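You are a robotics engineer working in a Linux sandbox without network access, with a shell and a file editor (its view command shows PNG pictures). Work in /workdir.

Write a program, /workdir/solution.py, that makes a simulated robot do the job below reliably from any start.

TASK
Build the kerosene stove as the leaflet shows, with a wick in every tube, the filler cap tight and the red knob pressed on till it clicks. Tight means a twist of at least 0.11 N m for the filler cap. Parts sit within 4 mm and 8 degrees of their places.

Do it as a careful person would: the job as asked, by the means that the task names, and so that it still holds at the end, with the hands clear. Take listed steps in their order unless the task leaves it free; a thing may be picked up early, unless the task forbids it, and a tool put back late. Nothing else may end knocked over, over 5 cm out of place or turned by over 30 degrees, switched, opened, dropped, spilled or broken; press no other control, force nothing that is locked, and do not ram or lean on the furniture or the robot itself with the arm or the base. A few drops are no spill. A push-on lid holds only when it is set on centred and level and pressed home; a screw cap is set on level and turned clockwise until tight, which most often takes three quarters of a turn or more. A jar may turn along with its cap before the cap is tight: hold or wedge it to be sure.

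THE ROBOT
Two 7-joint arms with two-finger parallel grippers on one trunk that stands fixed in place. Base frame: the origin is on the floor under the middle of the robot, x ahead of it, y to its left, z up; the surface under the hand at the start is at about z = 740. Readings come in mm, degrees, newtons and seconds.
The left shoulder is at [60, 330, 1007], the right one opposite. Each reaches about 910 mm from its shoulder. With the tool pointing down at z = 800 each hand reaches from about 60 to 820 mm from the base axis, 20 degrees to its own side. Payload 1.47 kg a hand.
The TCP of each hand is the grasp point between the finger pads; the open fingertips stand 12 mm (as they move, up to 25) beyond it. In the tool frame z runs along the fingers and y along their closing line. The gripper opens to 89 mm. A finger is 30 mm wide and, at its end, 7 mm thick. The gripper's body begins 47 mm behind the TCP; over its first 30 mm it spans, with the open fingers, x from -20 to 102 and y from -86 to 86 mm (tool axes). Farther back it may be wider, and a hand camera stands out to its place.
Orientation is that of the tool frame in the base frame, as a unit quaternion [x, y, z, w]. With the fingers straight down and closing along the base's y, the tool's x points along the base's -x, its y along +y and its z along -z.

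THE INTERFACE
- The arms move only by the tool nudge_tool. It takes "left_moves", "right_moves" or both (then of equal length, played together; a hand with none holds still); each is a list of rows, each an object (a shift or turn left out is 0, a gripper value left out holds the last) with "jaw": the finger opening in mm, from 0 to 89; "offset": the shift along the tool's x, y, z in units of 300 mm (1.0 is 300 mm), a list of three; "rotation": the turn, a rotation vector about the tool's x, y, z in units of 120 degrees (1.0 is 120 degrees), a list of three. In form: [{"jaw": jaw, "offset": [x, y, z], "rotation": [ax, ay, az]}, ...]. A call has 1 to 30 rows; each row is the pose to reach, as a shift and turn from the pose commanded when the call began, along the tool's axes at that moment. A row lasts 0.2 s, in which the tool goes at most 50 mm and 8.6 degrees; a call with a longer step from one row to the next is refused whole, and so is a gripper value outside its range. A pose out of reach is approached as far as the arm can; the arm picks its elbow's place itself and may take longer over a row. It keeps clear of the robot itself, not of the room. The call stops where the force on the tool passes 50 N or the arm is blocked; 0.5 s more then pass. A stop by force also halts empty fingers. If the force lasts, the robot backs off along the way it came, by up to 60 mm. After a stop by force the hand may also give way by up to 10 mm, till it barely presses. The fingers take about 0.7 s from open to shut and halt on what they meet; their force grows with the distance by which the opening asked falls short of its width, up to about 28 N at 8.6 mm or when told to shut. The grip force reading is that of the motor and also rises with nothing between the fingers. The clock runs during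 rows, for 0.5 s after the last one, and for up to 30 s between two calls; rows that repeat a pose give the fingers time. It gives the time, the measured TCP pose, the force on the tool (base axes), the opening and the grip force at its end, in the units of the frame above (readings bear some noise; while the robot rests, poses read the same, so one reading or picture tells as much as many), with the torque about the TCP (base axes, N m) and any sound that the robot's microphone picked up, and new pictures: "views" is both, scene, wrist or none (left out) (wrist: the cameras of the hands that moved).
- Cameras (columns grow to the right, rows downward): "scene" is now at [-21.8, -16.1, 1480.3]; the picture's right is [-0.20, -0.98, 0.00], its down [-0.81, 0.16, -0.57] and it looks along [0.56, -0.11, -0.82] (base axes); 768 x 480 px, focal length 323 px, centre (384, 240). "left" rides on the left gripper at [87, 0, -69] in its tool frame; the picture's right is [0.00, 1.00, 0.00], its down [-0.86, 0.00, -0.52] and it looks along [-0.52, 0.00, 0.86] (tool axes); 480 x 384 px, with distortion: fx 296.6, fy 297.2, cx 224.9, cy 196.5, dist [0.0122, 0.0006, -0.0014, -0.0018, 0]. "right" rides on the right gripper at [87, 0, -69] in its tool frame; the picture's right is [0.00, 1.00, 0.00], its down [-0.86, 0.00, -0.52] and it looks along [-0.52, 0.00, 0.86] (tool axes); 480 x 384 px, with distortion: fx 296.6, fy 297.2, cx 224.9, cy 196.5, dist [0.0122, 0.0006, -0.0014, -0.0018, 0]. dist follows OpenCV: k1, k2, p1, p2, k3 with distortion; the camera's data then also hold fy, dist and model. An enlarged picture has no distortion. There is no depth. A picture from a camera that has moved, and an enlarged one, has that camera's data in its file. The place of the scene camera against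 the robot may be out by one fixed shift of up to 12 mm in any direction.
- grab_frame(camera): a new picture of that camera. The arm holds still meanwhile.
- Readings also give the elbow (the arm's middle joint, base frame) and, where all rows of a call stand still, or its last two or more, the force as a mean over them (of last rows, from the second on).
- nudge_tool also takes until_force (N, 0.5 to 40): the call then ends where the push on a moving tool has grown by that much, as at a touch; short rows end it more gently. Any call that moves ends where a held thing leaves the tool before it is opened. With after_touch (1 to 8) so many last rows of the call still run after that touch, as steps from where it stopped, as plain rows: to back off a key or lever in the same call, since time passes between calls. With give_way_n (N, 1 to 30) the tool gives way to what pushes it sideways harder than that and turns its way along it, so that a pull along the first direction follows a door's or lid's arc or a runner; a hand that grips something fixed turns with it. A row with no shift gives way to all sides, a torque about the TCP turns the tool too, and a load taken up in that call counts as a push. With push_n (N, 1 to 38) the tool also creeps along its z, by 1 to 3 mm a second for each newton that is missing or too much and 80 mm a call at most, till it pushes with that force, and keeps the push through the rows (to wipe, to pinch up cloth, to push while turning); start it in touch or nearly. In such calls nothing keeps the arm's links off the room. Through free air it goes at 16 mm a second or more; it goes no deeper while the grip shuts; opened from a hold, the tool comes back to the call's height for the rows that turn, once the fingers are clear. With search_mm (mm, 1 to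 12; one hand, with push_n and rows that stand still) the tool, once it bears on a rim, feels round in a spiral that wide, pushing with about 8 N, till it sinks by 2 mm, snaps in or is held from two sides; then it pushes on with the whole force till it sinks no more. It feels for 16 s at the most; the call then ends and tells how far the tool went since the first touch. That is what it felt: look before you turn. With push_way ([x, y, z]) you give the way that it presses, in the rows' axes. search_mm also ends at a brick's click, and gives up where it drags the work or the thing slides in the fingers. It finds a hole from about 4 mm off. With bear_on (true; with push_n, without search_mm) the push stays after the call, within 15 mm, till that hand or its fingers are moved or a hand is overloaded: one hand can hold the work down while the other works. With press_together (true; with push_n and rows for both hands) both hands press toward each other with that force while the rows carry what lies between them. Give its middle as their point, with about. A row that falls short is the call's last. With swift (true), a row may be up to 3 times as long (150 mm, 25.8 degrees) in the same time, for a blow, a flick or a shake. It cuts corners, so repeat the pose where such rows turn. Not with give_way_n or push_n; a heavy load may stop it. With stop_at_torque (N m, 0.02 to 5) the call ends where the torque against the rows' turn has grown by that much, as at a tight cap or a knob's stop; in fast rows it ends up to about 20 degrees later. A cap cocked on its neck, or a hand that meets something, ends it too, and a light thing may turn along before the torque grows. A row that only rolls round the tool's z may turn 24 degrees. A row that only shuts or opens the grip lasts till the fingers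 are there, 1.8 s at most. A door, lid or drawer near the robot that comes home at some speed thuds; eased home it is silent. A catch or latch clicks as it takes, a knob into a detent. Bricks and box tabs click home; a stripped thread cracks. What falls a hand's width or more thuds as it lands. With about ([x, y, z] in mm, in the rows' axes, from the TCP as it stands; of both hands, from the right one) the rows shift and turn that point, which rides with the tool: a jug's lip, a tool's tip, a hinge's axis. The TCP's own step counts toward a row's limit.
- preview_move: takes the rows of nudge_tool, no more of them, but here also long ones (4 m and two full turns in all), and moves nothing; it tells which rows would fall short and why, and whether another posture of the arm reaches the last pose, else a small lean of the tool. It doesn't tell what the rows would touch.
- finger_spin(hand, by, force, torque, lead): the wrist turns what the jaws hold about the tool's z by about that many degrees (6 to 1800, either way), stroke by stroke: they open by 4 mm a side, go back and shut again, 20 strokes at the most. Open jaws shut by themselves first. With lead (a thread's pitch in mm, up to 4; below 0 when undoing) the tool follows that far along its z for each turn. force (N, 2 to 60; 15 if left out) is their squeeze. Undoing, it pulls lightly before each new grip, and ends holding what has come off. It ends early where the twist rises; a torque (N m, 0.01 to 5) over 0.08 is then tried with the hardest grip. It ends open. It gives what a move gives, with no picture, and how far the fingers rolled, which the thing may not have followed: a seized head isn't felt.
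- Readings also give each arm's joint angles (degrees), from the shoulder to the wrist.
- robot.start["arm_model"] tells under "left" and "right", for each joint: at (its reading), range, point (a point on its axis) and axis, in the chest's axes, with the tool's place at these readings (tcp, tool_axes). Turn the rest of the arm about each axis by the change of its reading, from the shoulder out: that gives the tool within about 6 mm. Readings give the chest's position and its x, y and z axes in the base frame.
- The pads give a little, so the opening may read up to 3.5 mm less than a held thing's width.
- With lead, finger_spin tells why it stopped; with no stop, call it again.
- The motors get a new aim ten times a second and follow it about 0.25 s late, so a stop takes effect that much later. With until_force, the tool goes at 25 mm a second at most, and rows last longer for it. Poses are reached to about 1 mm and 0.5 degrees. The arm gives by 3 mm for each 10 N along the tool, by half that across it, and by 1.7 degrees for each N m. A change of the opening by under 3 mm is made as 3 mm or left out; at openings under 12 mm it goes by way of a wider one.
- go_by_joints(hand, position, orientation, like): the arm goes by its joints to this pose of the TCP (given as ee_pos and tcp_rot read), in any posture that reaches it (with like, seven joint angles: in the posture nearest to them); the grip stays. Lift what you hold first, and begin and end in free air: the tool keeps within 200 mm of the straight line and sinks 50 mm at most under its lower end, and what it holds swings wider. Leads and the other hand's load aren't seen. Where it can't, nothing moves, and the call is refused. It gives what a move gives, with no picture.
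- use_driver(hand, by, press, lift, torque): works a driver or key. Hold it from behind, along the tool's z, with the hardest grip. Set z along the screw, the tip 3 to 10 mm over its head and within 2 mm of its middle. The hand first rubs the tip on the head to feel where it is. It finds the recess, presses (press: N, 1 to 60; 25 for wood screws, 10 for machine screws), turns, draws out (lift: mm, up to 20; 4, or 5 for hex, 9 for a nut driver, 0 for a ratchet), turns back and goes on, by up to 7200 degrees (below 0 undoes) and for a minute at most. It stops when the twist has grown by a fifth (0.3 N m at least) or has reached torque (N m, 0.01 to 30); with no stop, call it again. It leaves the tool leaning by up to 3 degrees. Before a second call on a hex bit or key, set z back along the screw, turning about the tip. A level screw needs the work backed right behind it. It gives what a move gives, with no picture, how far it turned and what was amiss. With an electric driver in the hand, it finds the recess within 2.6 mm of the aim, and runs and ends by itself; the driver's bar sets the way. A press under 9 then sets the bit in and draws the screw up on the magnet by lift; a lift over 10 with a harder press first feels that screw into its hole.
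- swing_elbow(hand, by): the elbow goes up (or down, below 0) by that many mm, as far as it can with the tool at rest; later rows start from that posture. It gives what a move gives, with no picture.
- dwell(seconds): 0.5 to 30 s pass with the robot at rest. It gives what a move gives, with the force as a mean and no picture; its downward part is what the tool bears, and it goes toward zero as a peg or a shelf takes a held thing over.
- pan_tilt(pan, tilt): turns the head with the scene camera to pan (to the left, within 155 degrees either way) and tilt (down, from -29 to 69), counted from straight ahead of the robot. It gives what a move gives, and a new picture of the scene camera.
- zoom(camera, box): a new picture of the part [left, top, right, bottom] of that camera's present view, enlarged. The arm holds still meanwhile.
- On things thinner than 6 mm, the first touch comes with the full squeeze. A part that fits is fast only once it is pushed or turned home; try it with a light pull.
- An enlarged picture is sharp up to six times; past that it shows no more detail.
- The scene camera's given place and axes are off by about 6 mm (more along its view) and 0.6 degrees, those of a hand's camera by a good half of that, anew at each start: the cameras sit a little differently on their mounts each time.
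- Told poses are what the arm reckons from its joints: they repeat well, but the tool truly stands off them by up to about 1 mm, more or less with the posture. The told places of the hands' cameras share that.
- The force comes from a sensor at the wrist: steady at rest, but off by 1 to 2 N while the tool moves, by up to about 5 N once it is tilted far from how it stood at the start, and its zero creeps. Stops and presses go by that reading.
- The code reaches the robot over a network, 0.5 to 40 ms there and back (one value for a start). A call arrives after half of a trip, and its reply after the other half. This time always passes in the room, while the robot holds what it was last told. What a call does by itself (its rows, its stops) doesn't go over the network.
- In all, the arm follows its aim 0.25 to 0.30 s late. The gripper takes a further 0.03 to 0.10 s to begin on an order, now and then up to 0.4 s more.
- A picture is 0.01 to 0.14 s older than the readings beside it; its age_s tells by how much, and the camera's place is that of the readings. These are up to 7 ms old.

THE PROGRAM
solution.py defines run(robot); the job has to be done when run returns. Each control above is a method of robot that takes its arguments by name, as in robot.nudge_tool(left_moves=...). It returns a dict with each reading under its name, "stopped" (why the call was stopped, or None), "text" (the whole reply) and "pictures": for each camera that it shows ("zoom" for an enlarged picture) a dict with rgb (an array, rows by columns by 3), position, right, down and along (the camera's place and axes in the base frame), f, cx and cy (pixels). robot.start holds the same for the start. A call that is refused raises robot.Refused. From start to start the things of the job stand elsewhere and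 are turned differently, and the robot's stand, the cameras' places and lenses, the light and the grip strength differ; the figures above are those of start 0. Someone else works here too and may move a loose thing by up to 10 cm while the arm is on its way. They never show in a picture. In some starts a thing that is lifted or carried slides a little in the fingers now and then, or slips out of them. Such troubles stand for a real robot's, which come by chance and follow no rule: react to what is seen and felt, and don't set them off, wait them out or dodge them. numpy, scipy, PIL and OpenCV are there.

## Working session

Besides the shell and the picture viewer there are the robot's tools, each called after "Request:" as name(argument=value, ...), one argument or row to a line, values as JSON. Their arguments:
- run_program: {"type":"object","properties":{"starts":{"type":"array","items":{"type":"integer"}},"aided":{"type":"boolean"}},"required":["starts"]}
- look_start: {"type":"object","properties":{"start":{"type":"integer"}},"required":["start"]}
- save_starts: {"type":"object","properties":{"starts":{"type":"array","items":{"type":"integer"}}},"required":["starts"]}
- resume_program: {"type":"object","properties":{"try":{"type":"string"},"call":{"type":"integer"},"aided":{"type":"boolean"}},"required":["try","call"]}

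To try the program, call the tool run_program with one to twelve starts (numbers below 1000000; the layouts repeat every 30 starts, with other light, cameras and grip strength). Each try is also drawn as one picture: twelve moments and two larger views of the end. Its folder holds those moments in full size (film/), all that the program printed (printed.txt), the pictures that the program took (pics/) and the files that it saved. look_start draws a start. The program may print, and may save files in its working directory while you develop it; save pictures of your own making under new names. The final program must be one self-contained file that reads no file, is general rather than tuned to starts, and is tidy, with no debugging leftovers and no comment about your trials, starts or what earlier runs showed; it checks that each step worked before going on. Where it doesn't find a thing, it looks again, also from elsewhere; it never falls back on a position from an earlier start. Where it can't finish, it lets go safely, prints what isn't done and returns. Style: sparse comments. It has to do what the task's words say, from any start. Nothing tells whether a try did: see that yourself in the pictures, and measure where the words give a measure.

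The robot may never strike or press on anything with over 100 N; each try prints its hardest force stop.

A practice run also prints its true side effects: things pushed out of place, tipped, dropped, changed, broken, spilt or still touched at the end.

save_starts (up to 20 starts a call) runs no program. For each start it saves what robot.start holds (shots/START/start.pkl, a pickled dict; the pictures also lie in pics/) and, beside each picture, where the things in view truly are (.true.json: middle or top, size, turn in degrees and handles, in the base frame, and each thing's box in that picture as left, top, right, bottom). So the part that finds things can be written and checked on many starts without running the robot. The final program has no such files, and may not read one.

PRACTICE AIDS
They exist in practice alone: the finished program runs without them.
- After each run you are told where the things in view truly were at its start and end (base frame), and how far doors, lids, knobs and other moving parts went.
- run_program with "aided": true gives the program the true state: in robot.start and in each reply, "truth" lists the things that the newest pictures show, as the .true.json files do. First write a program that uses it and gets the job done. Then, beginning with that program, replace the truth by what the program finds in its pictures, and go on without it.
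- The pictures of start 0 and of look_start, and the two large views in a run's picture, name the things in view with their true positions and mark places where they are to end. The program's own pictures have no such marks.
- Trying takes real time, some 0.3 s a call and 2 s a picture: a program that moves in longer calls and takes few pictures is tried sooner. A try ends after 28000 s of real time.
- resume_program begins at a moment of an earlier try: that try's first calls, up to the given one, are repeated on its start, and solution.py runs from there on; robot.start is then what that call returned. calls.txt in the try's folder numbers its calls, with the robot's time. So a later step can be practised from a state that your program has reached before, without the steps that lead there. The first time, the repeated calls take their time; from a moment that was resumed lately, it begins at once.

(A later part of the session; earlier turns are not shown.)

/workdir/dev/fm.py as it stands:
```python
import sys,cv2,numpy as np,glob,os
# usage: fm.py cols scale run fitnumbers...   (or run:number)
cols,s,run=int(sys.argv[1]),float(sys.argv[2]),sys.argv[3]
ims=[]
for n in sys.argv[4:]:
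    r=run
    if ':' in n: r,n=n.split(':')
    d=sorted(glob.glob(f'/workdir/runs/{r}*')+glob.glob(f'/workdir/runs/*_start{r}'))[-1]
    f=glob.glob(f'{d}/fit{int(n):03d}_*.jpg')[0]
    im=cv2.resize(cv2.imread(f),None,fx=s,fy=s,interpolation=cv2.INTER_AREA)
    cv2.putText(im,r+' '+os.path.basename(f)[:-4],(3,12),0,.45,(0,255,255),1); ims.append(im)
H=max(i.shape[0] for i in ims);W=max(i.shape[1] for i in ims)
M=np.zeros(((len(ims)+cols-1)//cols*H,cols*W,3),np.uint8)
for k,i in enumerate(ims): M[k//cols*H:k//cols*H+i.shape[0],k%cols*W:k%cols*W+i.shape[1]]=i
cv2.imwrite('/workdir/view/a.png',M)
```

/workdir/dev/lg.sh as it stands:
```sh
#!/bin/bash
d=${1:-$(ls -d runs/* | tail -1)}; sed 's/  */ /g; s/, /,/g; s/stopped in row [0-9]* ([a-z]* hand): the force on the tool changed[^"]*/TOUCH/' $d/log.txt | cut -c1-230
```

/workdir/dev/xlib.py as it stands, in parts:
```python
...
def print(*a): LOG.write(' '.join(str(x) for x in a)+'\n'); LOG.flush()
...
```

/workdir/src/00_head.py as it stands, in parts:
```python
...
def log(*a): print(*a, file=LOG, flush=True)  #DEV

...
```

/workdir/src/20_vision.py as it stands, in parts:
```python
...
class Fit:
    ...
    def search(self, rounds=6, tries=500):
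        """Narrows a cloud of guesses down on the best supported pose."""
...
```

Request:
run_program(
  starts=[84,85,86,87,88,89,99,101],
)

```text
start 84: the program ran to its end; ended at 1495 s after 766 calls; force stops 0; side effects: none; picture: runs/021_start84/film.png
truly, at the start (base frame, mm): stove tank middle [486.0, -95.0, 790.0], turned -100.0 degrees; wick middle [368.0, 314.0, 776.0], turned -94.0 degrees; wick middle [365.0, 274.0, 776.0], turned -94.0 degrees; wick middle [362.0, 234.0, 776.0], turned -94.0 degrees; wick middle [359.0, 194.0, 776.0], turned -94.0 degrees; wick middle [356.0, 154.0, 776.0], turned -94.0 degrees; wick middle [409.0, 310.0, 776.0], turned -94.0 degrees; wick middle [406.0, 271.0, 776.0], turned -94.0 degrees; wick middle [403.0, 231.0, 776.0], turned -94.0 degrees; wick middle [400.0, 191.0, 776.0], turned -94.0 degrees; wick middle [397.0, 151.0, 776.0], turned -94.0 degrees; inner sleeve middle [720.0, -200.0, 782.0], turned -157.0 degrees; outer sleeve middle [357.0, -523.0, 796.0], turned -123.0 degrees; heat shield middle [671.0, -461.0, 804.0], turned -44.0 degrees; flame spreader middle [513.0, -290.0, 762.0], turned -90.0 degrees; stove leg middle [350.0, -280.0, 818.0], turned -90.0 degrees
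truly, at the end (base frame, mm): stove tank middle [486.0, -95.0, 790.0], turned -100.0 degrees; wick middle [443.0, -88.0, 838.0], turned -144.0 degrees; wick middle [456.0, -63.0, 838.0], turned -125.0 degrees; wick middle [480.0, -52.0, 838.0], turned -119.0 degrees; wick middle [507.0, -56.0, 838.0], turned -109.0 degrees; wick middle [526.0, -75.0, 838.0], turned -104.0 degrees; wick middle [447.0, -115.0, 838.0], turned -144.0 degrees; wick middle [466.0, -134.0, 838.0], turned -134.0 degrees; wick middle [493.0, -139.0, 838.0], turned -125.0 degrees; wick middle [517.0, -126.0, 838.0], turned -115.0 degrees; wick middle [530.0, -103.0, 838.0], turned -113.0 degrees; inner sleeve middle [486.0, -95.0, 853.0], turned -137.0 degrees; outer sleeve middle [487.0, -94.0, 853.0], turned -62.0 degrees; heat shield middle [486.0, -96.0, 852.0], turned -5.0 degrees; flame spreader middle [485.0, -95.0, 901.0], turned -65.0 degrees; stove leg middle [425.0, -414.0, 818.0], turned -68.0 degrees
Trying again: the leg does not go onto its seat.
Trying again: the leg does not go onto its seat.
Trying again: the leg does not go onto its seat.
Trying again: the leg does not go onto its seat.
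Trying again: there is no place to put the leg aside.
Trying again: the leg does not go onto its seat.
Trying again: the leg does not go onto its seat.
Stopping: it failed again and again.
Not done: 3 x leg, 1 x pot ring.

start 85: the program ran to its end; ended at 1119 s after 586 calls; force stops 0; side effects: none; picture: runs/021_start85/film.png
truly, at the start (base frame, mm): stove tank middle [484.0, 18.0, 790.0], turned -7.0 degrees; wick middle [295.0, 405.0, 776.0], turned -90.0 degrees; wick middle [295.0, 365.0, 776.0], turned -90.0 degrees; wick middle [295.0, 325.0, 776.0], turned -90.0 degrees; wick middle [295.0, 285.0, 776.0], turned -90.0 degrees; wick middle [295.0, 245.0, 776.0], turned -90.0 degrees; wick middle [337.0, 405.0, 776.0], turned -90.0 degrees; wick middle [337.0, 365.0, 776.0], turned -90.0 degrees; wick middle [337.0, 325.0, 776.0], turned -90.0 degrees; wick middle [337.0, 285.0, 776.0], turned -90.0 degrees; wick middle [337.0, 245.0, 776.0], turned -90.0 degrees; inner sleeve middle [598.0, -162.0, 789.0], turned -114.0 degrees; outer sleeve middle [311.0, -351.0, 799.0], turned 123.0 degrees; heat shield middle [550.0, -395.0, 805.0], turned -60.0 degrees; flame spreader middle [463.0, -190.0, 762.0], turned -90.0 degrees; stove leg middle [300.0, -180.0, 818.0], turned -90.0 degrees
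truly, at the end (base frame, mm): stove tank middle [483.0, 18.0, 790.0], turned -7.0 degrees; wick middle [439.0, 10.0, 838.0], turned -147.0 degrees; wick middle [453.0, -15.0, 838.0], turned -2.0 degrees; wick middle [478.0, -25.0, 838.0], turned -121.0 degrees; wick middle [505.0, -20.0, 838.0], turned -158.0 degrees; wick middle [523.0, 0.0, 838.0], turned -107.0 degrees; wick middle [443.0, 36.0, 838.0], turned -136.0 degrees; wick middle [461.0, 57.0, 838.0], turned -129.0 degrees; wick middle [488.0, 62.0, 838.0], turned -121.0 degrees; wick middle [513.0, 51.0, 838.0], turned -111.0 degrees; wick middle [526.0, 27.0, 838.0], turned -107.0 degrees; inner sleeve middle [484.0, 18.0, 853.0], turned -92.0 degrees; outer sleeve middle [483.0, 18.0, 853.0], turned -132.0 degrees; heat shield middle [482.0, 19.0, 852.0], turned -7.0 degrees; flame spreader middle [484.0, 19.0, 901.0], turned -68.0 degrees; stove leg middle [395.0, -19.0, 864.0], turned -73.0 degrees
Trying again: the flame spreader slipped out of the fingers.
Trying again: the pot ring is not where it was.
The stove is built.

start 86: the program ran to its end; ended at 1059 s after 552 calls; force stops 0; side effects: none; picture: runs/021_start86/film.png
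truly, at the start (base frame, mm): stove tank middle [427.0, -27.0, 790.0], turned -89.0 degrees; wick middle [315.0, 355.0, 776.0], turned -91.0 degrees; wick middle [314.0, 315.0, 776.0], turned -91.0 degrees; wick middle [314.0, 275.0, 776.0], turned -91.0 degrees; wick middle [313.0, 235.0, 776.0], turned -91.0 degrees; wick middle [313.0, 195.0, 776.0], turned -91.0 degrees; wick middle [357.0, 355.0, 776.0], turned -91.0 degrees; wick middle [356.0, 315.0, 776.0], turned -91.0 degrees; wick middle [356.0, 275.0, 776.0], turned -91.0 degrees; wick middle [355.0, 235.0, 776.0], turned -91.0 degrees; wick middle [355.0, 195.0, 776.0], turned -91.0 degrees; inner sleeve middle [579.0, -253.0, 791.0], turned -177.0 degrees; outer sleeve middle [290.0, -487.0, 796.0], turned 119.0 degrees; heat shield middle [540.0, -502.0, 804.0], turned 44.0 degrees; flame spreader middle [463.0, -263.0, 762.0], turned 113.0 degrees; stove leg middle [303.0, -237.0, 818.0], turned -90.0 degrees
truly, at the end (base frame, mm): stove tank middle [427.0, -26.0, 790.0], turned -89.0 degrees; wick middle [384.0, -27.0, 838.0], turned -141.0 degrees; wick middle [392.0, -53.0, 838.0], turned -135.0 degrees; wick middle [415.0, -69.0, 838.0], turned -125.0 degrees; wick middle [442.0, -69.0, 838.0], turned -115.0 degrees; wick middle [464.0, -52.0, 838.0], turned -105.0 degrees; wick middle [391.0, -2.0, 838.0], turned -140.0 degrees; wick middle [413.0, 15.0, 838.0], turned -130.0 degrees; wick middle [440.0, 16.0, 838.0], turned -120.0 degrees; wick middle [462.0, 0.0, 838.0], turned -111.0 degrees; wick middle [472.0, -25.0, 838.0], turned -91.0 degrees; inner sleeve middle [428.0, -27.0, 853.0], turned -146.0 degrees; outer sleeve middle [427.0, -27.0, 853.0], turned -170.0 degrees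; heat shield middle [428.0, -26.0, 852.0], turned 106.0 degrees; flame spreader middle [428.0, -28.0, 901.0], turned 144.0 degrees; stove leg middle [379.0, 55.0, 864.0], turned -59.0 degrees
Trying again: the flame spreader is not where it was.
The stove is built.

start 87: the program ran to its end; ended at 986 s after 533 calls; force stops 0; side effects: stove leg2 is still touched; picture: runs/021_start87/film.png
truly, at the start (base frame, mm): stove tank middle [535.0, 64.0, 790.0], turned -97.0 degrees; wick middle [345.0, 455.0, 776.0], turned -90.0 degrees; wick middle [345.0, 415.0, 776.0], turned -90.0 degrees; wick middle [345.0, 375.0, 776.0], turned -90.0 degrees; wick middle [345.0, 335.0, 776.0], turned -90.0 degrees; wick middle [345.0, 295.0, 776.0], turned -90.0 degrees; wick middle [387.0, 455.0, 776.0], turned -90.0 degrees; wick middle [387.0, 415.0, 776.0], turned -90.0 degrees; wick middle [387.0, 375.0, 776.0], turned -90.0 degrees; wick middle [387.0, 335.0, 776.0], turned -90.0 degrees; wick middle [387.0, 295.0, 776.0], turned -90.0 degrees; inner sleeve middle [727.0, -82.0, 782.0], turned -161.0 degrees; outer sleeve middle [354.0, -348.0, 798.0], turned 99.0 degrees; heat shield middle [616.0, -343.0, 803.0], turned -36.0 degrees; flame spreader middle [505.0, -156.0, 762.0], turned -179.0 degrees; stove leg middle [330.0, -121.0, 818.0], turned -88.0 degrees
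truly, at the end (base frame, mm): stove tank middle [534.0, 64.0, 790.0], turned -97.0 degrees; wick middle [490.0, 70.0, 838.0], turned -150.0 degrees; wick middle [502.0, 94.0, 838.0], turned -137.0 degrees; wick middle [526.0, 108.0, 838.0], turned -126.0 degrees; wick middle [552.0, 104.0, 838.0], turned -140.0 degrees; wick middle [572.0, 86.0, 838.0], turned -107.0 degrees; wick middle [496.0, 43.0, 838.0], turned -141.0 degrees; wick middle [515.0, 24.0, 838.0], turned -130.0 degrees; wick middle [543.0, 21.0, 838.0], turned -126.0 degrees; wick middle [565.0, 35.0, 838.0], turned -127.0 degrees; wick middle [578.0, 59.0, 838.0], turned -112.0 degrees; inner sleeve middle [534.0, 63.0, 853.0], turned -142.0 degrees; outer sleeve middle [534.0, 65.0, 853.0], turned 138.0 degrees; heat shield middle [534.0, 63.0, 852.0], turned 37.0 degrees; flame spreader middle [534.0, 63.0, 901.0], turned -161.0 degrees; stove leg middle [330.0, -121.0, 818.0], turned -88.0 degrees
Trying again: the wick does not sit in its place.
Trying again: there is no free way for the right hand.
Trying again: there is no free way for the right hand.
Trying again: there is no place to put the leg aside.
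Trying again: there is no free way for the right hand.
Trying again: there is no place to put the leg aside.
Trying again: there is no free way for the right hand.
Trying again: there is no place to put the leg aside.
Stopping: it failed again and again.
Not done: 3 x leg, 1 x pot ring.

start 88: the program ran to its end; ended at 1133 s after 572 calls; force stops 0; side effects: none; picture: runs/021_start88/film.png
truly, at the start (base frame, mm): stove tank middle [519.0, -40.0, 790.0], turned -89.0 degrees; wick middle [357.0, 345.0, 776.0], turned -88.0 degrees; wick middle [359.0, 305.0, 776.0], turned -88.0 degrees; wick middle [360.0, 265.0, 776.0], turned -88.0 degrees; wick middle [362.0, 225.0, 776.0], turned -88.0 degrees; wick middle [364.0, 185.0, 776.0], turned -88.0 degrees; wick middle [399.0, 347.0, 776.0], turned -88.0 degrees; wick middle [401.0, 307.0, 776.0], turned -88.0 degrees; wick middle [402.0, 267.0, 776.0], turned -88.0 degrees; wick middle [404.0, 227.0, 776.0], turned -88.0 degrees; wick middle [406.0, 187.0, 776.0], turned -88.0 degrees; inner sleeve middle [343.0, -57.0, 782.0], turned 65.0 degrees; outer sleeve middle [364.0, -335.0, 799.0], turned 12.0 degrees; heat shield middle [485.0, -501.0, 804.0], turned 93.0 degrees; flame spreader middle [493.0, -240.0, 762.0], turned -88.0 degrees; stove leg middle [329.0, -236.0, 818.0], turned -88.0 degrees
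truly, at the end (base frame, mm): stove tank middle [520.0, -40.0, 790.0], turned -89.0 degrees; wick middle [476.0, -41.0, 838.0], turned -126.0 degrees; wick middle [485.0, -67.0, 838.0], turned -126.0 degrees; wick middle [507.0, -82.0, 838.0], turned -116.0 degrees; wick middle [535.0, -82.0, 838.0], turned -112.0 degrees; wick middle [556.0, -66.0, 838.0], turned -101.0 degrees; wick middle [484.0, -15.0, 838.0], turned -127.0 degrees; wick middle [506.0, 1.0, 838.0], turned -122.0 degrees; wick middle [534.0, 2.0, 838.0], turned -116.0 degrees; wick middle [555.0, -13.0, 838.0], turned -107.0 degrees; wick middle [564.0, -40.0, 838.0], turned -102.0 degrees; inner sleeve middle [520.0, -39.0, 853.0], turned 50.0 degrees; outer sleeve middle [520.0, -41.0, 853.0], turned 47.0 degrees; heat shield middle [521.0, -39.0, 852.0], turned 149.0 degrees; flame spreader middle [521.0, -39.0, 901.0], turned -67.0 degrees; stove leg middle [471.0, 41.0, 864.0], turned -66.0 degrees
Trying again: no hand can bring the pot ring to its place.
Trying again: no hand can bring the pot ring to its place.
The stove is built.

start 89: the program ran to its end; ended at 1051 s after 551 calls; force stops 0; side effects: none; picture: runs/021_start89/film.png
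truly, at the start (base frame, mm): stove tank middle [515.0, -40.0, 790.0], turned -90.0 degrees; wick middle [345.0, 355.0, 776.0], turned -90.0 degrees; wick middle [345.0, 315.0, 776.0], turned -90.0 degrees; wick middle [345.0, 275.0, 776.0], turned -90.0 degrees; wick middle [345.0, 235.0, 776.0], turned -90.0 degrees; wick middle [345.0, 195.0, 776.0], turned -90.0 degrees; wick middle [387.0, 355.0, 776.0], turned -90.0 degrees; wick middle [387.0, 315.0, 776.0], turned -90.0 degrees; wick middle [387.0, 275.0, 776.0], turned -90.0 degrees; wick middle [387.0, 235.0, 776.0], turned -90.0 degrees; wick middle [387.0, 195.0, 776.0], turned -90.0 degrees; inner sleeve middle [708.0, -163.0, 782.0], turned 126.0 degrees; outer sleeve middle [344.0, -443.0, 797.0], turned -90.0 degrees; heat shield middle [649.0, -417.0, 804.0], turned 145.0 degrees; flame spreader middle [513.0, -240.0, 762.0], turned -90.0 degrees; stove leg middle [350.0, -230.0, 818.0], turned -90.0 degrees
truly, at the end (base frame, mm): stove tank middle [516.0, -40.0, 790.0], turned -90.0 degrees; wick middle [471.0, -40.0, 838.0], turned -148.0 degrees; wick middle [480.0, -66.0, 838.0], turned -130.0 degrees; wick middle [502.0, 3.0, 838.0], turned -116.0 degrees; wick middle [529.0, -82.0, 838.0], turned -115.0 degrees; wick middle [552.0, -66.0, 838.0], turned -100.0 degrees; wick middle [480.0, -14.0, 838.0], turned -133.0 degrees; wick middle [502.0, -82.0, 838.0], turned -130.0 degrees; wick middle [530.0, 2.0, 838.0], turned -120.0 degrees; wick middle [551.0, -14.0, 838.0], turned -110.0 degrees; wick middle [560.0, -39.0, 838.0], turned -104.0 degrees; inner sleeve middle [516.0, -39.0, 853.0], turned 146.0 degrees; outer sleeve middle [515.0, -40.0, 853.0], turned -41.0 degrees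; heat shield middle [516.0, -39.0, 852.0], turned 166.0 degrees; flame spreader middle [516.0, -40.0, 901.0], turned -70.0 degrees; stove leg middle [468.0, -122.0, 864.0], turned -90.0 degrees
The stove is built.

start 99: the program ran to its end; ended at 1216 s after 619 calls; force stops 0; side effects: none; picture: runs/021_start99/film.png
truly, at the start (base frame, mm): stove tank middle [723.0, 12.0, 790.0], turned -90.0 degrees; wick middle [552.0, 411.0, 776.0], turned -93.0 degrees; wick middle [550.0, 371.0, 776.0], turned -93.0 degrees; wick middle [547.0, 331.0, 776.0], turned -93.0 degrees; wick middle [545.0, 291.0, 776.0], turned -93.0 degrees; wick middle [542.0, 251.0, 776.0], turned -93.0 degrees; wick middle [594.0, 408.0, 776.0], turned -93.0 degrees; wick middle [592.0, 369.0, 776.0], turned -93.0 degrees; wick middle [589.0, 329.0, 776.0], turned -93.0 degrees; wick middle [587.0, 289.0, 776.0], turned -93.0 degrees; wick middle [584.0, 249.0, 776.0], turned -93.0 degrees; inner sleeve middle [855.0, -164.0, 788.0], turned -53.0 degrees; outer sleeve middle [563.0, -367.0, 799.0], turned -161.0 degrees; heat shield middle [756.0, -390.0, 806.0], turned 25.0 degrees; flame spreader middle [712.0, -214.0, 762.0], turned 147.0 degrees; stove leg middle [550.0, -180.0, 818.0], turned -90.0 degrees
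truly, at the end (base frame, mm): stove tank middle [723.0, 11.0, 790.0], turned -90.0 degrees; wick middle [679.0, 11.0, 838.0], turned -121.0 degrees; wick middle [687.0, -15.0, 838.0], turned -131.0 degrees; wick middle [709.0, -30.0, 838.0], turned -148.0 degrees; wick middle [736.0, -31.0, 838.0], turned -142.0 degrees; wick middle [759.0, -14.0, 838.0], turned -146.0 degrees; wick middle [687.0, 37.0, 838.0], turned -128.0 degrees; wick middle [709.0, 52.0, 838.0], turned -123.0 degrees; wick middle [736.0, 53.0, 838.0], turned -93.0 degrees; wick middle [758.0, 37.0, 838.0], turned -151.0 degrees; wick middle [766.0, 12.0, 838.0], turned -143.0 degrees; inner sleeve middle [723.0, 12.0, 853.0], turned -75.0 degrees; outer sleeve middle [563.0, -367.0, 799.0], turned -161.0 degrees; heat shield middle [756.0, -390.0, 806.0], turned 25.0 degrees; flame spreader middle [712.0, -214.0, 762.0], turned 147.0 degrees; stove leg middle [550.0, -180.0, 818.0], turned -90.0 degrees
Trying again: the inner sleeve is not where it was.
Trying again: the inner sleeve is not where it was.
Trying again: the inner sleeve does not sit in its place.
Trying again: the inner sleeve is not where it was.
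Trying again: the inner sleeve is not where it was.
Trying again: the fingers missed the inner sleeve.
Trying again: the inner sleeve is not where it was.
Stopping: it failed again and again.
Not done: 1 x inner sleeve, 1 x flame spreader, 1 x outer sleeve, 1 x heat shield, 3 x leg, 1 x pot ring.

start 101: the program ran to its end; ended at 1100 s after 552 calls; force stops 0; side effects: none; picture: runs/021_start101/film.png
truly, at the start (base frame, mm): stove tank middle [618.0, 127.0, 790.0], turned 0.0 degrees; wick middle [445.0, 505.0, 776.0], turned -90.0 degrees; wick middle [445.0, 465.0, 776.0], turned -90.0 degrees; wick middle [445.0, 425.0, 776.0], turned -90.0 degrees; wick middle [445.0, 385.0, 776.0], turned -90.0 degrees; wick middle [445.0, 345.0, 776.0], turned -90.0 degrees; wick middle [487.0, 505.0, 776.0], turned -90.0 degrees; wick middle [487.0, 465.0, 776.0], turned -90.0 degrees; wick middle [487.0, 425.0, 776.0], turned -90.0 degrees; wick middle [487.0, 385.0, 776.0], turned -90.0 degrees; wick middle [487.0, 345.0, 776.0], turned -90.0 degrees; inner sleeve middle [875.0, 23.0, 782.0], turned 146.0 degrees; outer sleeve middle [463.0, -182.0, 799.0], turned 75.0 degrees; heat shield middle [726.0, -309.0, 804.0], turned 162.0 degrees; flame spreader middle [612.0, -134.0, 762.0], turned -73.0 degrees; stove leg middle [450.0, -80.0, 818.0], turned -90.0 degrees
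truly, at the end (base frame, mm): stove tank middle [616.0, 127.0, 790.0], turned 0.0 degrees; wick middle [574.0, 113.0, 838.0], turned -145.0 degrees; wick middle [590.0, 92.0, 838.0], turned -135.0 degrees; wick middle [616.0, 83.0, 838.0], turned -132.0 degrees; wick middle [642.0, 92.0, 838.0], turned -120.0 degrees; wick middle [658.0, 114.0, 838.0], turned -110.0 degrees; wick middle [574.0, 140.0, 838.0], turned -130.0 degrees; wick middle [590.0, 163.0, 838.0], turned -125.0 degrees; wick middle [616.0, 172.0, 838.0], turned -120.0 degrees; wick middle [642.0, 163.0, 838.0], turned -110.0 degrees; wick middle [658.0, 141.0, 838.0], turned -111.0 degrees; inner sleeve middle [617.0, 127.0, 853.0], turned -158.0 degrees; outer sleeve middle [463.0, -182.0, 799.0], turned 75.0 degrees; heat shield middle [726.0, -309.0, 804.0], turned 162.0 degrees; flame spreader middle [612.0, -134.0, 762.0], turned -73.0 degrees; stove leg middle [450.0, -80.0, 818.0], turned -90.0 degrees
Trying again: the inner sleeve does not sit in its place.
Trying again: the inner sleeve is not where it was.
Trying again: the inner sleeve is not where it was.
Trying again: the fingers missed the inner sleeve.
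Trying again: there is no free way for the left hand.
Trying again: the inner sleeve is not where it was.
Trying again: the inner sleeve is not where it was.
Stopping: it failed again and again.
Not done: 1 x inner sleeve, 1 x flame spreader, 1 x outer sleeve, 1 x heat shield, 3 x leg, 1 x pot ring.
```

```bash
cd /workdir; bash dev/lg.sh runs/021_start84 | sed -n '/==== leg go 0/,/==== leg go 1/p' | grep -v 'elbow\|untwist\|near\|settle' | cut -c1-170 | head -48; echo; bash dev/lg.sh runs/021_start87 | sed -n '/==== leg go 0/,/==== leg go 2/p' | cut -c1-170 | head -30
```

```text
==== leg go 0 t 868 cpu 169
plan leg cost 2.1 right slant 0 0 wind 142 147 open 30 level 103 stopover False cpu 171
 preview every row is in reach
 travel right at 957 back 0 to [ 439.14 -279.86 930.96]
 play10 t 873.9 r [439.2,-280.2,931.0] y150 l0 F [0.4,0.1,0.1] Tz -0.01 w 30.0 q [-14,-15,20,138,6,56,32] b56 
 fit136 refit q 0.77 [('r',120,0.7),('s',119,0.85)] at [ 441.17 -281.48 748.67] d [ 1.38 -1.21 -0.07] rot [-0.2 -0.1 -0. ] lean 0.4 sd [0.63 0.51 0.44 0.24 0.37]
 play3 t 875.6 r [440.2,-281.3,931.0] y150 l0 F [0.2,0.4,0.3] Tz -0.01 w 30.0 q [-14,-15,20,137,6,56,32] b56 
 play14 t 879.0 r [440.6,-280.8,876.0] y150 l0 F [0.1,0.2,0.3] Tz -0.01 w 30.0 q [-14,-9,21,142,4,46,33] b46 
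 play3 t 880.6 r [440.7,-280.8,876.1] y150 l0 F [0.2,0.2,0.6] Tz -0.01 w 14.0 q [-14,-9,21,142,4,46,33] b46 
 play6 t 882.4 r [439.7,-281.3,927.7] y150 l0 F [0.2,0.0,-0.4] Tz -0.02 w 14.0 q [-13,-14,20,138,6,55,32] b56 
spin cost 1.9 rise 0.0 spin 210
 travel right at 1067 back 0 to [ 579.25 -112.86 967.22]
 play20 t 888.4 r [578.7,-113.0,967.2] y170 l0 F [0.1,0.2,-0.3] Tz 0.0 w 14.0 q [-2,20,30,94,-10,68,40] b68 
 fit137 tank q 0.74 [('r',362,0.75)] at [485.17 -95.6 740.58] d [-1.56 0.62 0.58] rot [-0. -0. 0.3] lean 0.0 sd [0.44 0.44 0.35 0. 0. ]
 fit138 tank q 0.84 [('s',321,0.85)] at [486.76 -95.7 740.55] d [ 1.59 -0.1 0.55] rot [ 0. 0. -0.6] lean 0.0 sd [0.69 0.98 0.72 0. 0. ]
 fit139 held q 0.76 [('r',185,0.83),('s',80,0.62)] at [ 579.55 -113.64 841.15] d [ 0.37 -0.35 1.17] rot [ 0.3 0.6 -0. ] lean 0.4 sd [0.34 0.14 0.35 0.09 0.19]
 play5 t 891.2 r [575.9,-111.2,965.8] y170 l1 F [0.0,0.2,-0.2] Tz -0.01 w 14.0 q [-2,19,30,95,-11,67,40] b67 
 play5 t 892.9 r [576.0,-111.1,954.3] y170 l1 F [0.3,0.5,-0.1] Tz 0.0 w 14.0 q [-2,19,30,96,-11,66,40] b65 
 play9 t 894.9 r [576.4,-111.1,951.9] y170 l1 F [0.3,0.3,0.5] Tz 0.0 w 14.0 q [-2,20,30,96,-11,65,40] b65 ["TOUCH"]
lowered to 30.9 blocked True
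 play6 t 896.6 r [576.2,-111.2,966.1] y170 l1 F [0.3,0.4,-0.3] Tz -0.01 w 14.0 q [-2,19,30,95,-10,67,40] b67 
 fit140 tank q 0.75 [('r',367,0.76)] at [485.28 -95.7 740.65] d [ 0.12 -0.1 0.65] rot [-0. -0. -0.] lean 0.0 sd [0.42 0.42 0.32 0. 0. ]
 fit141 tank q 0.83 [('s',325,0.84)] at [486.75 -95.67 740.55] d [1.47 0.03 0.55] rot [ 0. 0. -0.5] lean 0.0 sd [0.69 0.96 0.71 0. 0. ]
 fit142 held q 0.78 [('r',182,0.86),('s',77,0.61)] at [ 578.47 -112.31 841.05] d [ 0.41 -0.38 0.99] rot [0. 0.5 0. ] lean 0.5 sd [0.33 0.13 0.34 0.08 0.19]
 play5 t 899.4 r [574.5,-110.4,965.3] y170 l1 F [0.3,0.2,-0.1] Tz -0.01 w 14.0 q [-2,18,30,96,-11,66,40] b66 
 play5 t 901.0 r [574.5,-111.3,954.5] y170 l1 F [0.2,0.2,-0.1] Tz -0.01 w 14.0 q [-2,19,30,97,-11,65,40] b64 
 play9 t 902.7 r [574.8,-111.0,952.1] y170 l1 F [0.4,-0.1,0.5] Tz 0.0 w 14.0 q [-2,19,30,97,-11,64,40] b64 ["TOUCH"]
 play3 t 919.9 r [575.0,-110.3,950.8] y169 l1 F [-0.5,0.3,8.6] Tz -0.01 w 14.0 q [-1,19,28,97,-11,64,41] b64 ['the right tool went since the first touch: [0.5,0.2,-1.3]']
lowered to 30.8 blocked True
 play6 t 921.7 r [574.2,-111.8,959.0] y170 l1 F [0.0,0.3,-0.2] Tz -0.02 w 14.0 q [-1,18,28,97,-10,65,40] b65 
 play4 t 923.1 r [574.5,-109.9,965.0] y170 l1 F [0.2,0.2,-0.3] Tz -0.02 w 14.0 q [-1,18,28,96,-10,66,40] b66 
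 fit143 tank q 0.76 [('r',367,0.77)] at [484.92 -95.3 740.36] d [-0.36 0.4 0.36] rot [-0. -0. -0.] lean 0.0 sd [0.42 0.43 0.33 0. 0. ]
 fit144 tank q 0.83 [('s',323,0.85)] at [486.6 -95.55 740.43] d [ 1.68 -0.26 0.43] rot [ 0. 0. -0.4] lean 0.0 sd [0.69 0.97 0.71 0. 0. ]
 fit145 held q 0.77 [('r',153,0.84),('s',54,0.57)] at [ 575.21 -110.74 841.7 ] d [-2.78 0.63 1.72] rot [-0.1 1.4 0. ] lean 1.3 sd [0.35 0.16 0.36 0.11 0.19]
 play5 t 925.9 r [573.7,-110.7,963.1] y170 l2 F [0.2,0.1,-0.3] Tz -0.01 w 14.0 q [-1,17,29,98,-10,64,39] b64 
 play5 t 927.5 r [573.7,-110.6,952.2] y170 l2 F [0.4,0.3,-0.3] Tz -0.01 w 14.0 q [-1,18,28,99,-10,63,40] b62 
 play9 t 929.2 r [574.0,-110.2,950.9] y170 l2 F [-0.1,0.1,0.3] Tz 0.0 w 14.0 q [-1,18,28,99,-10,63,40] b62 ["TOUCH"]
 play3 t 946.4 r [575.1,-109.3,949.6] y170 l3 F [-0.6,-1.8,7.7] Tz -0.01 w 14.0 q [0,18,27,99,-11,62,40] b62 ['the right tool went since the first touch: [0.5,0.8,-1.2]']
lowered to 31.3 blocked True
 play6 t 948.2 r [573.6,-108.6,957.5] y170 l2 F [0.0,0.0,-0.4] Tz -0.01 w 14.0 q [0,17,27,98,-10,64,40] b63 
 play4 t 949.6 r [574.8,-108.7,963.3] y170 l2 F [0.0,0.0,-0.2] Tz -0.02 w 14.0 q [0,17,27,97,-10,65,40] b64 
 fit146 tank q 0.75 [('r',364,0.76)] at [485.05 -95.39 740.26] d [ 0.12 -0.1 0.26] rot [-0. -0. 0.] lean 0.0 sd [0.43 0.43 0.33 0. 0. ]
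 fit147 tank q 0.84 [('s',327,0.85)] at [486.68 -95.48 740.43] d [ 1.63 -0.08 0.43] rot [-0. 0. -0.4] lean 0.0 sd [0.68 0.95 0.71 0. 0. ]
 fit148 held q 0.83 [('r',138,0.88),('s',51,0.7)] at [ 579.29 -110.45 853.57] d [ 1.35 -0.44 13.53] rot [-0.3 -2.3 -0. ] lean 2.2 sd [0.42 0.18 0.39 0.14 0.24]
 play6 t 952.6 r [576.7,-110.6,950.1] y170 l0 F [0.0,0.2,-0.1] Tz 0.0 w 14.0 q [0,19,27,96,-9,65,39] b65 
 fit149 tank q 0.71 [('r',358,0.72)] at [485.04 -95.13 740.42] d [-0.01 0.26 0.42] rot [-0. -0. 0.1] lean 0.0 sd [0.42 0.42 0.35 0. 0. ]
 fit150 tank q 0.83 [('s',328,0.84)] at [486.56 -95.41 740.4 ] d [ 1.52 -0.28 0.4 ] rot [-0. 0. -0.3] lean 0.0 sd [0.69 0.94 0.71 0. 0. ]
 fit151 held q 0.73 [('r',142,0.82),('s',60,0.54)] at [ 577. -110.54 839.01] d [-0.35 0.37 -1.26] rot [ 0.2 -0.8 0. ] lean 1.0 sd [0.41 0.14 0.38 0.1 0.25]

==== leg go 0 t 952 cpu 190
plan leg cost 6.8 right slant 12 12 wind 139 139 open 30 level 103 stopover False cpu 193
 preview every row is in reach
 travel right at 957 back 0 to [ 417.87 -115.66 933.9 ]
 play11 t 959.0 r [418.0,-115.9,933.8] y170 l12 F [-0.1,-0.5,0.3] Tz 0.02 w 30.0 q [-18,-22,51,139,12,45,33] b45 
 fit160 refit q 0.73 [('r',117,0.68),('s',120,0.78)] at [ 421.25 -117.99 748.87] d [-0.25 -1.36 -0.13] rot [ 0.1 0.3 -0. ] lean 0.1 sd [0.65 0.48 0.45 0.15 0.39]
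 play3 t 960.7 r [418.2,-117.7,934.1] y170 l12 F [0.1,-0.5,0.1] Tz 0.02 w 30.0 q [-18,-22,50,139,12,45,33] b45 
 play13 t 963.9 r [419.0,-117.6,878.5] y170 l12 F [-0.1,-0.3,0.0] Tz 0.02 w 30.0 q [-23,-14,57,144,6,34,39] b34 
 play3 t 965.5 r [419.0,-117.7,878.5] y170 l12 F [-0.1,-0.4,0.1] Tz 0.02 w 14.0 q [-23,-14,57,144,6,35,39] b35 
 play6 t 967.2 r [418.6,-117.6,930.8] y170 l12 F [0.0,-0.5,-0.4] Tz 0.02 w 14.0 q [-18,-21,50,140,11,45,34] b44 
spin cost 3.9 rise 4.666666666666667 spin 190
TROUBLE there is no free way for the right hand
==== leg go 1 t 967 cpu 198
 play9 t 974.1 r [418.4,-117.8,986.1] y170 l12 F [-0.2,-0.7,-0.4] Tz 0.04 w 14.0 q [-16,-25,45,134,12,55,31] b54 
 travel right at 1150 back 0 to [ 330. -370. 1150.]
 play21 t 979.0 r [330.0,-369.4,1150.1] y90 l0 F [-0.1,-0.2,-0.3] Tz 0.01 w 14.0 q [-40,-39,18,118,11,99,66] b82 
 untwist t 980.4 r [329.8,-370.5,1150.0] y90 l0 F [-0.1,-0.2,-0.3] Tz 0.01 w 14.0 q [-9,-36,0,118,0,97,81] b82 
spin cost 5.6 rise 4.666666666666667 spin 190
TROUBLE there is no free way for the right hand
==== leg go 2 t 980 cpu 200
```

```bash
cd /workdir && python3 dev/fm.py 1 1 021_start84 139 142; cat > dev/tr.sh <<'E'
#!/bin/bash
# show the lines before each trouble: tr.sh run nlines
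bash dev/lg.sh runs/$1 | grep -v 'elbow\|untwist\|near\|settle\|tank q' | grep -B${2:-6} TROUBLE | cut -c1-${3:-170}
E
bash dev/tr.sh 021_start101 5 | head -20;  bash dev/tr.sh 021_start99 5 | head -22
```

```text
 play4 t 757.2 l [604.4,118.4,911.6] y-145 l47 F [-0.3,-0.3,4.1] Tz -0.05 w 61.6 q [29,17,4,113,-64,49,113] b17 
lowered to 1.0 blocked False
 play3 t 758.5 l [604.3,118.5,909.7] y-145 l47 F [-1.0,-0.6,1.0] Tz -0.06 w 69.9 q [29,17,4,113,-64,49,113] b17 
 play7 t 760.5 l [603.8,118.4,943.6] y-145 l47 F [-0.9,-0.6,0.7] Tz -0.06 w 69.9 q [29,14,4,112,-61,51,108] b20 
 fit111 seated q 0.33 [('l',262,0.33)] at [618.75 125.23 818.44] d [ 2.01 -0.97 7.44] rot [1.6 4.7 0. ] lean 4.9 sd [0.23 0.22 0.36 0.14 0.14]
TROUBLE the inner sleeve does not sit in its place
--
plan inner sleeve cost 10.0 left slant 42 12 wind 317 320 open 79 level 60 stopover False cpu 152
 preview every row is in reach
 travel left at 1150 back 0 to [818.17 189.58 896.41]
 play24 t 806.3 l [817.7,189.5,895.9] y-54 l42 F [-0.8,-0.5,1.1] Tz -0.04 w 78.8 q [25,48,-14,71,-33,35,165] b24 
 fit112 refit q 0.29 [('l',364,0.3)] at [883.95 208.8 779.89] d [10.27 5.86 4.36] rot [0.3 1.6 0.6] lean 42.5 sd [0.54 0.54 0.31 0.2 0.19]
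TROUBLE the inner sleeve is not where it was
--
 preview every row is in reach
 travel right at 1150 back 0 to [ 548.14 -120.31 873.1 ]
 play23 t 862.6 r [476.0,-202.0,1149.6] y-104 l16 F [0.6,-0.5,1.1] Tz 0.05 w 72.1 q [64,-22,-42,106,-4,78,-52] b74 
 play22 t 867.5 r [547.1,-119.7,872.4] y-30 l24 F [1.3,-0.2,0.6] Tz 0.04 w 72.1 q [56,39,-54,94,48,84,-162] b62 
 fit113 refit q 0.21 [('r',365,0.08),('s',237,0.41)] at [ 569.71 -118.1 742.37] d [ 2.02 0.11 -0.11] rot [ 0.5 -1.9 0.1] lean 11.5 sd [0.76 0.58 1.04 0.15 0.24]
TROUBLE the inner sleeve is not where it was
 preview every row is in reach
 travel right at 1150 back 0 to [ 870.25 -185.22 880.46]
 play26 t 861.5 r [870.7,-184.6,882.0] y-180 l34 F [-0.6,-1.9,-2.0] Tz 0.16 w 23.2 q [6,61,12,49,-31,39,26] b35 
 play3 t 862.6 r [870.7,-185.2,880.8] y-179 l34 F [-0.7,-1.8,-2.1] Tz 0.16 w 23.2 q [6,61,12,49,-31,39,26] b35 
 fit94 refit q 0.30 [('r',312,0.07),('s',311,0.53)] at [ 847.14 -168.23 746.74] d [-0.47 0.12 1.36] rot [-0.2 -0. 0. ] lean 13.4 sd [0.42 0.37 0.22 0.1 0.13]
TROUBLE the inner sleeve is not where it was
--
plan inner sleeve cost 50.3 right slant 34 46 wind 171 134 open 23 level 68 stopover False cpu 167
 preview every row is in reach
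 travel right at 1150 back 0 to [ 870.25 -185.22 880.46]
 play26 t 912.1 r [870.7,-184.8,881.5] y-180 l34 F [-0.2,-1.9,-2.1] Tz 0.16 w 23.2 q [7,61,8,49,-27,38,25] b35 
 fit95 refit q 0.28 [('r',313,0.02),('s',311,0.55)] at [ 847.14 -168.35 746.58] d [-0.47 -0.01 1.2 ] rot [-0.1 -0. 0. ] lean 13.3 sd [0.42 0.37 0.24 0.1 0.13]
TROUBLE the inner sleeve is not where it was
--
 play4 t 990.9 r [707.0,-14.0,905.9] y160 l46 F [0.1,-2.6,-1.7] Tz 0.28 w 6.4 q [37,37,-5,86,-55,40,92] b17 ["TOUCH"]
lowered to 2.9 blocked True
 play3 t 992.3 r [707.1,-14.0,905.9] y160 l46 F [0.0,-2.8,-2.1] Tz 0.28 w 14.0 q [37,37,-5,86,-55,40,92] b17 
 play7 t 994.3 r [707.2,-14.1,948.5] y160 l46 F [0.1,-2.7,-2.4] Tz 0.26 w 14.0 q [36,34,-3,84,-52,43,87] b21 
 fit108 seated q 0.50 [('r',189,0.52)] at [724.42 13.28 804.71] d [ 0.16 2.5 -6.29] rot [-0.2 0.3 -0. ] lean 0.4 sd [0.36 0.23 0.27 0.15 0.26]
TROUBLE the inner sleeve does not sit in its place
--
plan inner sleeve cost 50.9 left slant 39 22 wind 284 317 open 23 level 68 stopover False cpu 190
```

View /workdir/view/a.png

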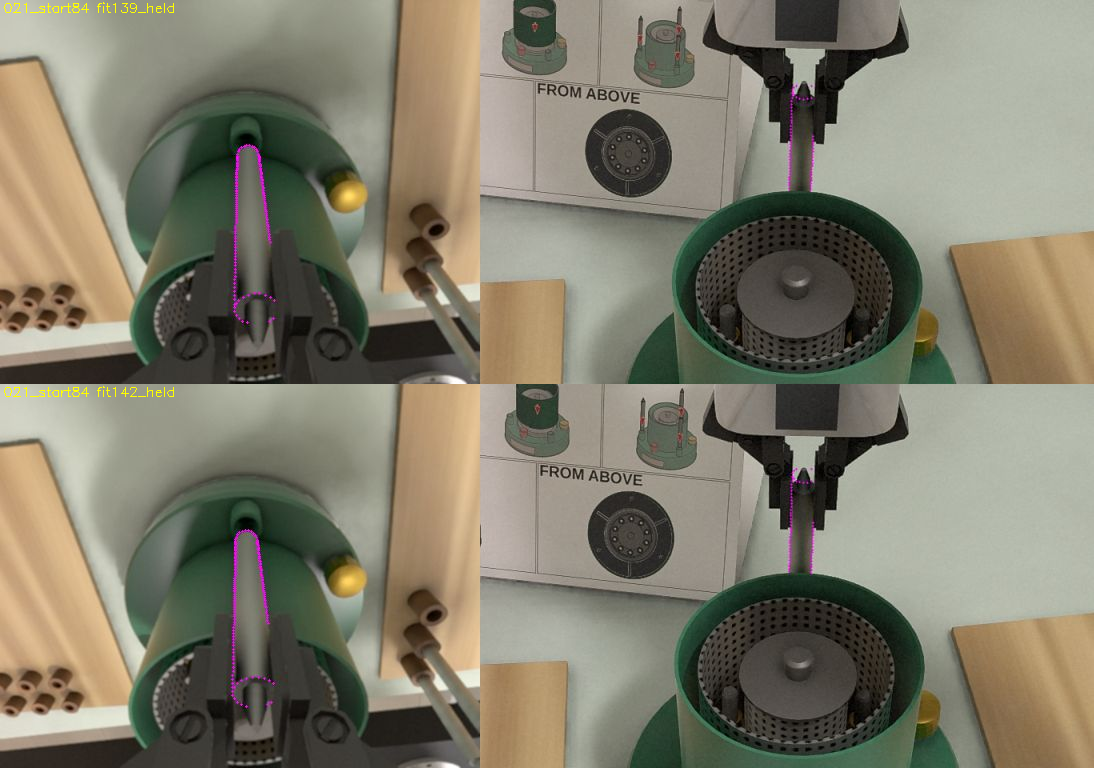

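```bash
cd /workdir && cat > dev/st.py <<'E'
import sys,re,glob,numpy as np,collections
np.set_printoptions(precision=2,suppress=True,linewidth=200)
rows=collections.defaultdict(list); low=collections.defaultdict(list); seat=collections.defaultdict(list)
vec=lambda s:np.array(s.replace(',',' ').split(),float)
for d in sorted(sum((glob.glob(f'/workdir/runs/{p}*') for p in sys.argv[1:]),[])):
    kind=None
    for l in open(d+'/log.txt'):
        m=re.match(r'==== (.*) go (\d)',l)
        if m: kind=m[1]; first=m[2]=='0'; firstlow=first; continue
        m=re.search(r'play\d+ t \S+ [lr] \[(.*?)\] y(\S+) l',l)
        if m: yaw=np.radians(float(m[2]))
        m=re.search(r'held q (\S+) .* d \[(.*?)\] rot \[(.*?)\]',l)
        if m and first:
            R=np.array([[np.cos(yaw),np.sin(yaw),0],[-np.sin(yaw),np.cos(yaw),0],[0,0,1]])
            rows[kind].append(np.r_[float(m[1]),R@vec(m[2]),R@vec(m[3])]); first=False
        m=re.match(r'lowered to (\S+)',l)
        if m and firstlow: low[kind].append(float(m[1])); firstlow=False
        m=re.search(r'seated q (\S+) .* d \[(.*?)\] rot \[(.*?)\] lean (\S+)',l)
        if m: seat[kind].append(np.r_[float(m[1]),np.hypot(*vec(m[2])[:2]),vec(m[2])[2],float(m[4])])
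for k in rows:
    a=np.array(rows[k]); s=np.array(seat[k])
    print(k,len(a),'\n  held med',np.median(a,0),'mad',1.5*np.median(abs(a-np.median(a,0)),0),'minq',a[:,0].min())
    print('  low',np.round(sorted(low[k])[:2],1),np.round(sorted(low[k])[-7:],1))
    if len(s): print('  seated min',s.min(0),'max',s.max(0))
E
python3 dev/st.py 021
```

```text
red knob 8 
  held med [ 0.61  0.53 -0.13 -0.08 -0.05 -0.82  0.  ] mad [0.03 2.06 0.78 1.41 0.14 0.21 0.  ] minq 0.51
  low [0.5 1.1] [1.1 1.1 1.4 1.6 2.1 8.  9.2]
  seated min [ 0.43  0.25 -0.5   0.1 ] max [0.72 0.82 0.71 0.8 ]
filler cap 8 
  held med [ 0.65  0.98  0.   -0.56  0.01 -0.35  0.  ] mad [0.04 0.31 0.43 0.64 0.11 0.28 0.  ] minq 0.54
  low [-1.8 -1.3] [-1.3 -0.9 -0.9 -0.6 -0.6 -0.4  0.3]
  seated min [ 0.76  0.1  -4.63  0.3 ] max [0.81 1.19 0.04 1.5 ]
wick 80 
  held med [ 0.62  0.5  -0.12 -0.64 -0.03 -0.3   0.  ] mad [0.05 1.57 0.68 0.93 0.27 0.91 0.  ] minq 0.44
  low [-1.4 -1.3] [16.3 18.2 24.4 24.9 25.1 25.2 26.4]
  seated min [ 0.42  0.06 -5.1   0.  ] max [0.84 1.69 1.5  1.8 ]
inner sleeve 7 
  held med [ 0.53  0.31 -0.36 -0.28 -0.02  0.13  0.  ] mad [0.02 1.01 0.2  0.27 0.19 0.56 0.  ] minq 0.45
  low [-0.9 -0.8] [-0.9 -0.8 -0.6 -0.5 -0.4  0.1  1. ]
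  seated min [ 0.33  0.28 -6.29  0.1 ] max [0.57 2.51 7.44 4.9 ]
flame spreader 4 
  held med [ 0.6   0.25 -0.54 -1.83  0.11 -0.68  0.  ] mad [0.01 0.61 0.64 0.5  0.16 0.37 0.  ] minq 0.6
  low [-1.2 -1.2] [-1.2 -1.2 -0.5 -0.3]
  seated min [ 0.54  0.16 -1.39  0.2 ] max [ 0.71  1.33 -0.32  0.4 ]
outer sleeve 6 
  held med [ 0.66 -0.62 -0.88 -0.46 -0.04 -0.27  0.  ] mad [0.05 0.21 0.68 2.8  0.31 0.35 0.  ] minq 0.59
  low [-1.8 -1.4] [-1.8 -1.4 -0.9 -0.5  0.   0.5]
  seated min [ 0.46  0.57 -1.24  0.2 ] max [0.58 1.33 0.1  1.4 ]
heat shield 6 
  held med [ 0.76 -1.02 -0.86 -0.19  0.25  0.16  0.  ] mad [0.03 0.32 1.16 2.65 0.23 0.27 0.  ] minq 0.74
  low [-1.6 -1.2] [-1.6 -1.2 -0.9 -0.7 -0.7 -0.7]
  seated min [ 0.76  0.16 -1.61  0.  ] max [0.86 0.82 0.88 0.3 ]
leg 13 
  held med [0.81 0.26 0.1  0.29 0.09 0.05 0.  ] mad [0.02 1.34 0.28 1.14 0.3  0.27 0.  ] minq 0.75
  low [-0.9 -0.8] [ 1.1  1.4  2.   3.1 13.6 30.6 30.9]
  seated min [ 0.76  0.19 -2.91  0.  ] max [0.84 2.77 2.18 1.8 ]
pot ring 2 
  held med [ 0.47 -0.28 -2.63 -4.18  2.54 -0.52 -0.45] mad [0.08 0.47 0.45 1.41 1.75 0.14 0.83] minq 0.42
  low [0.1 0.7] [0.1 0.7]
  seated min [ 0.4   0.35 -1.57  0.1 ] max [0.51 1.13 2.95 3.8 ]
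```

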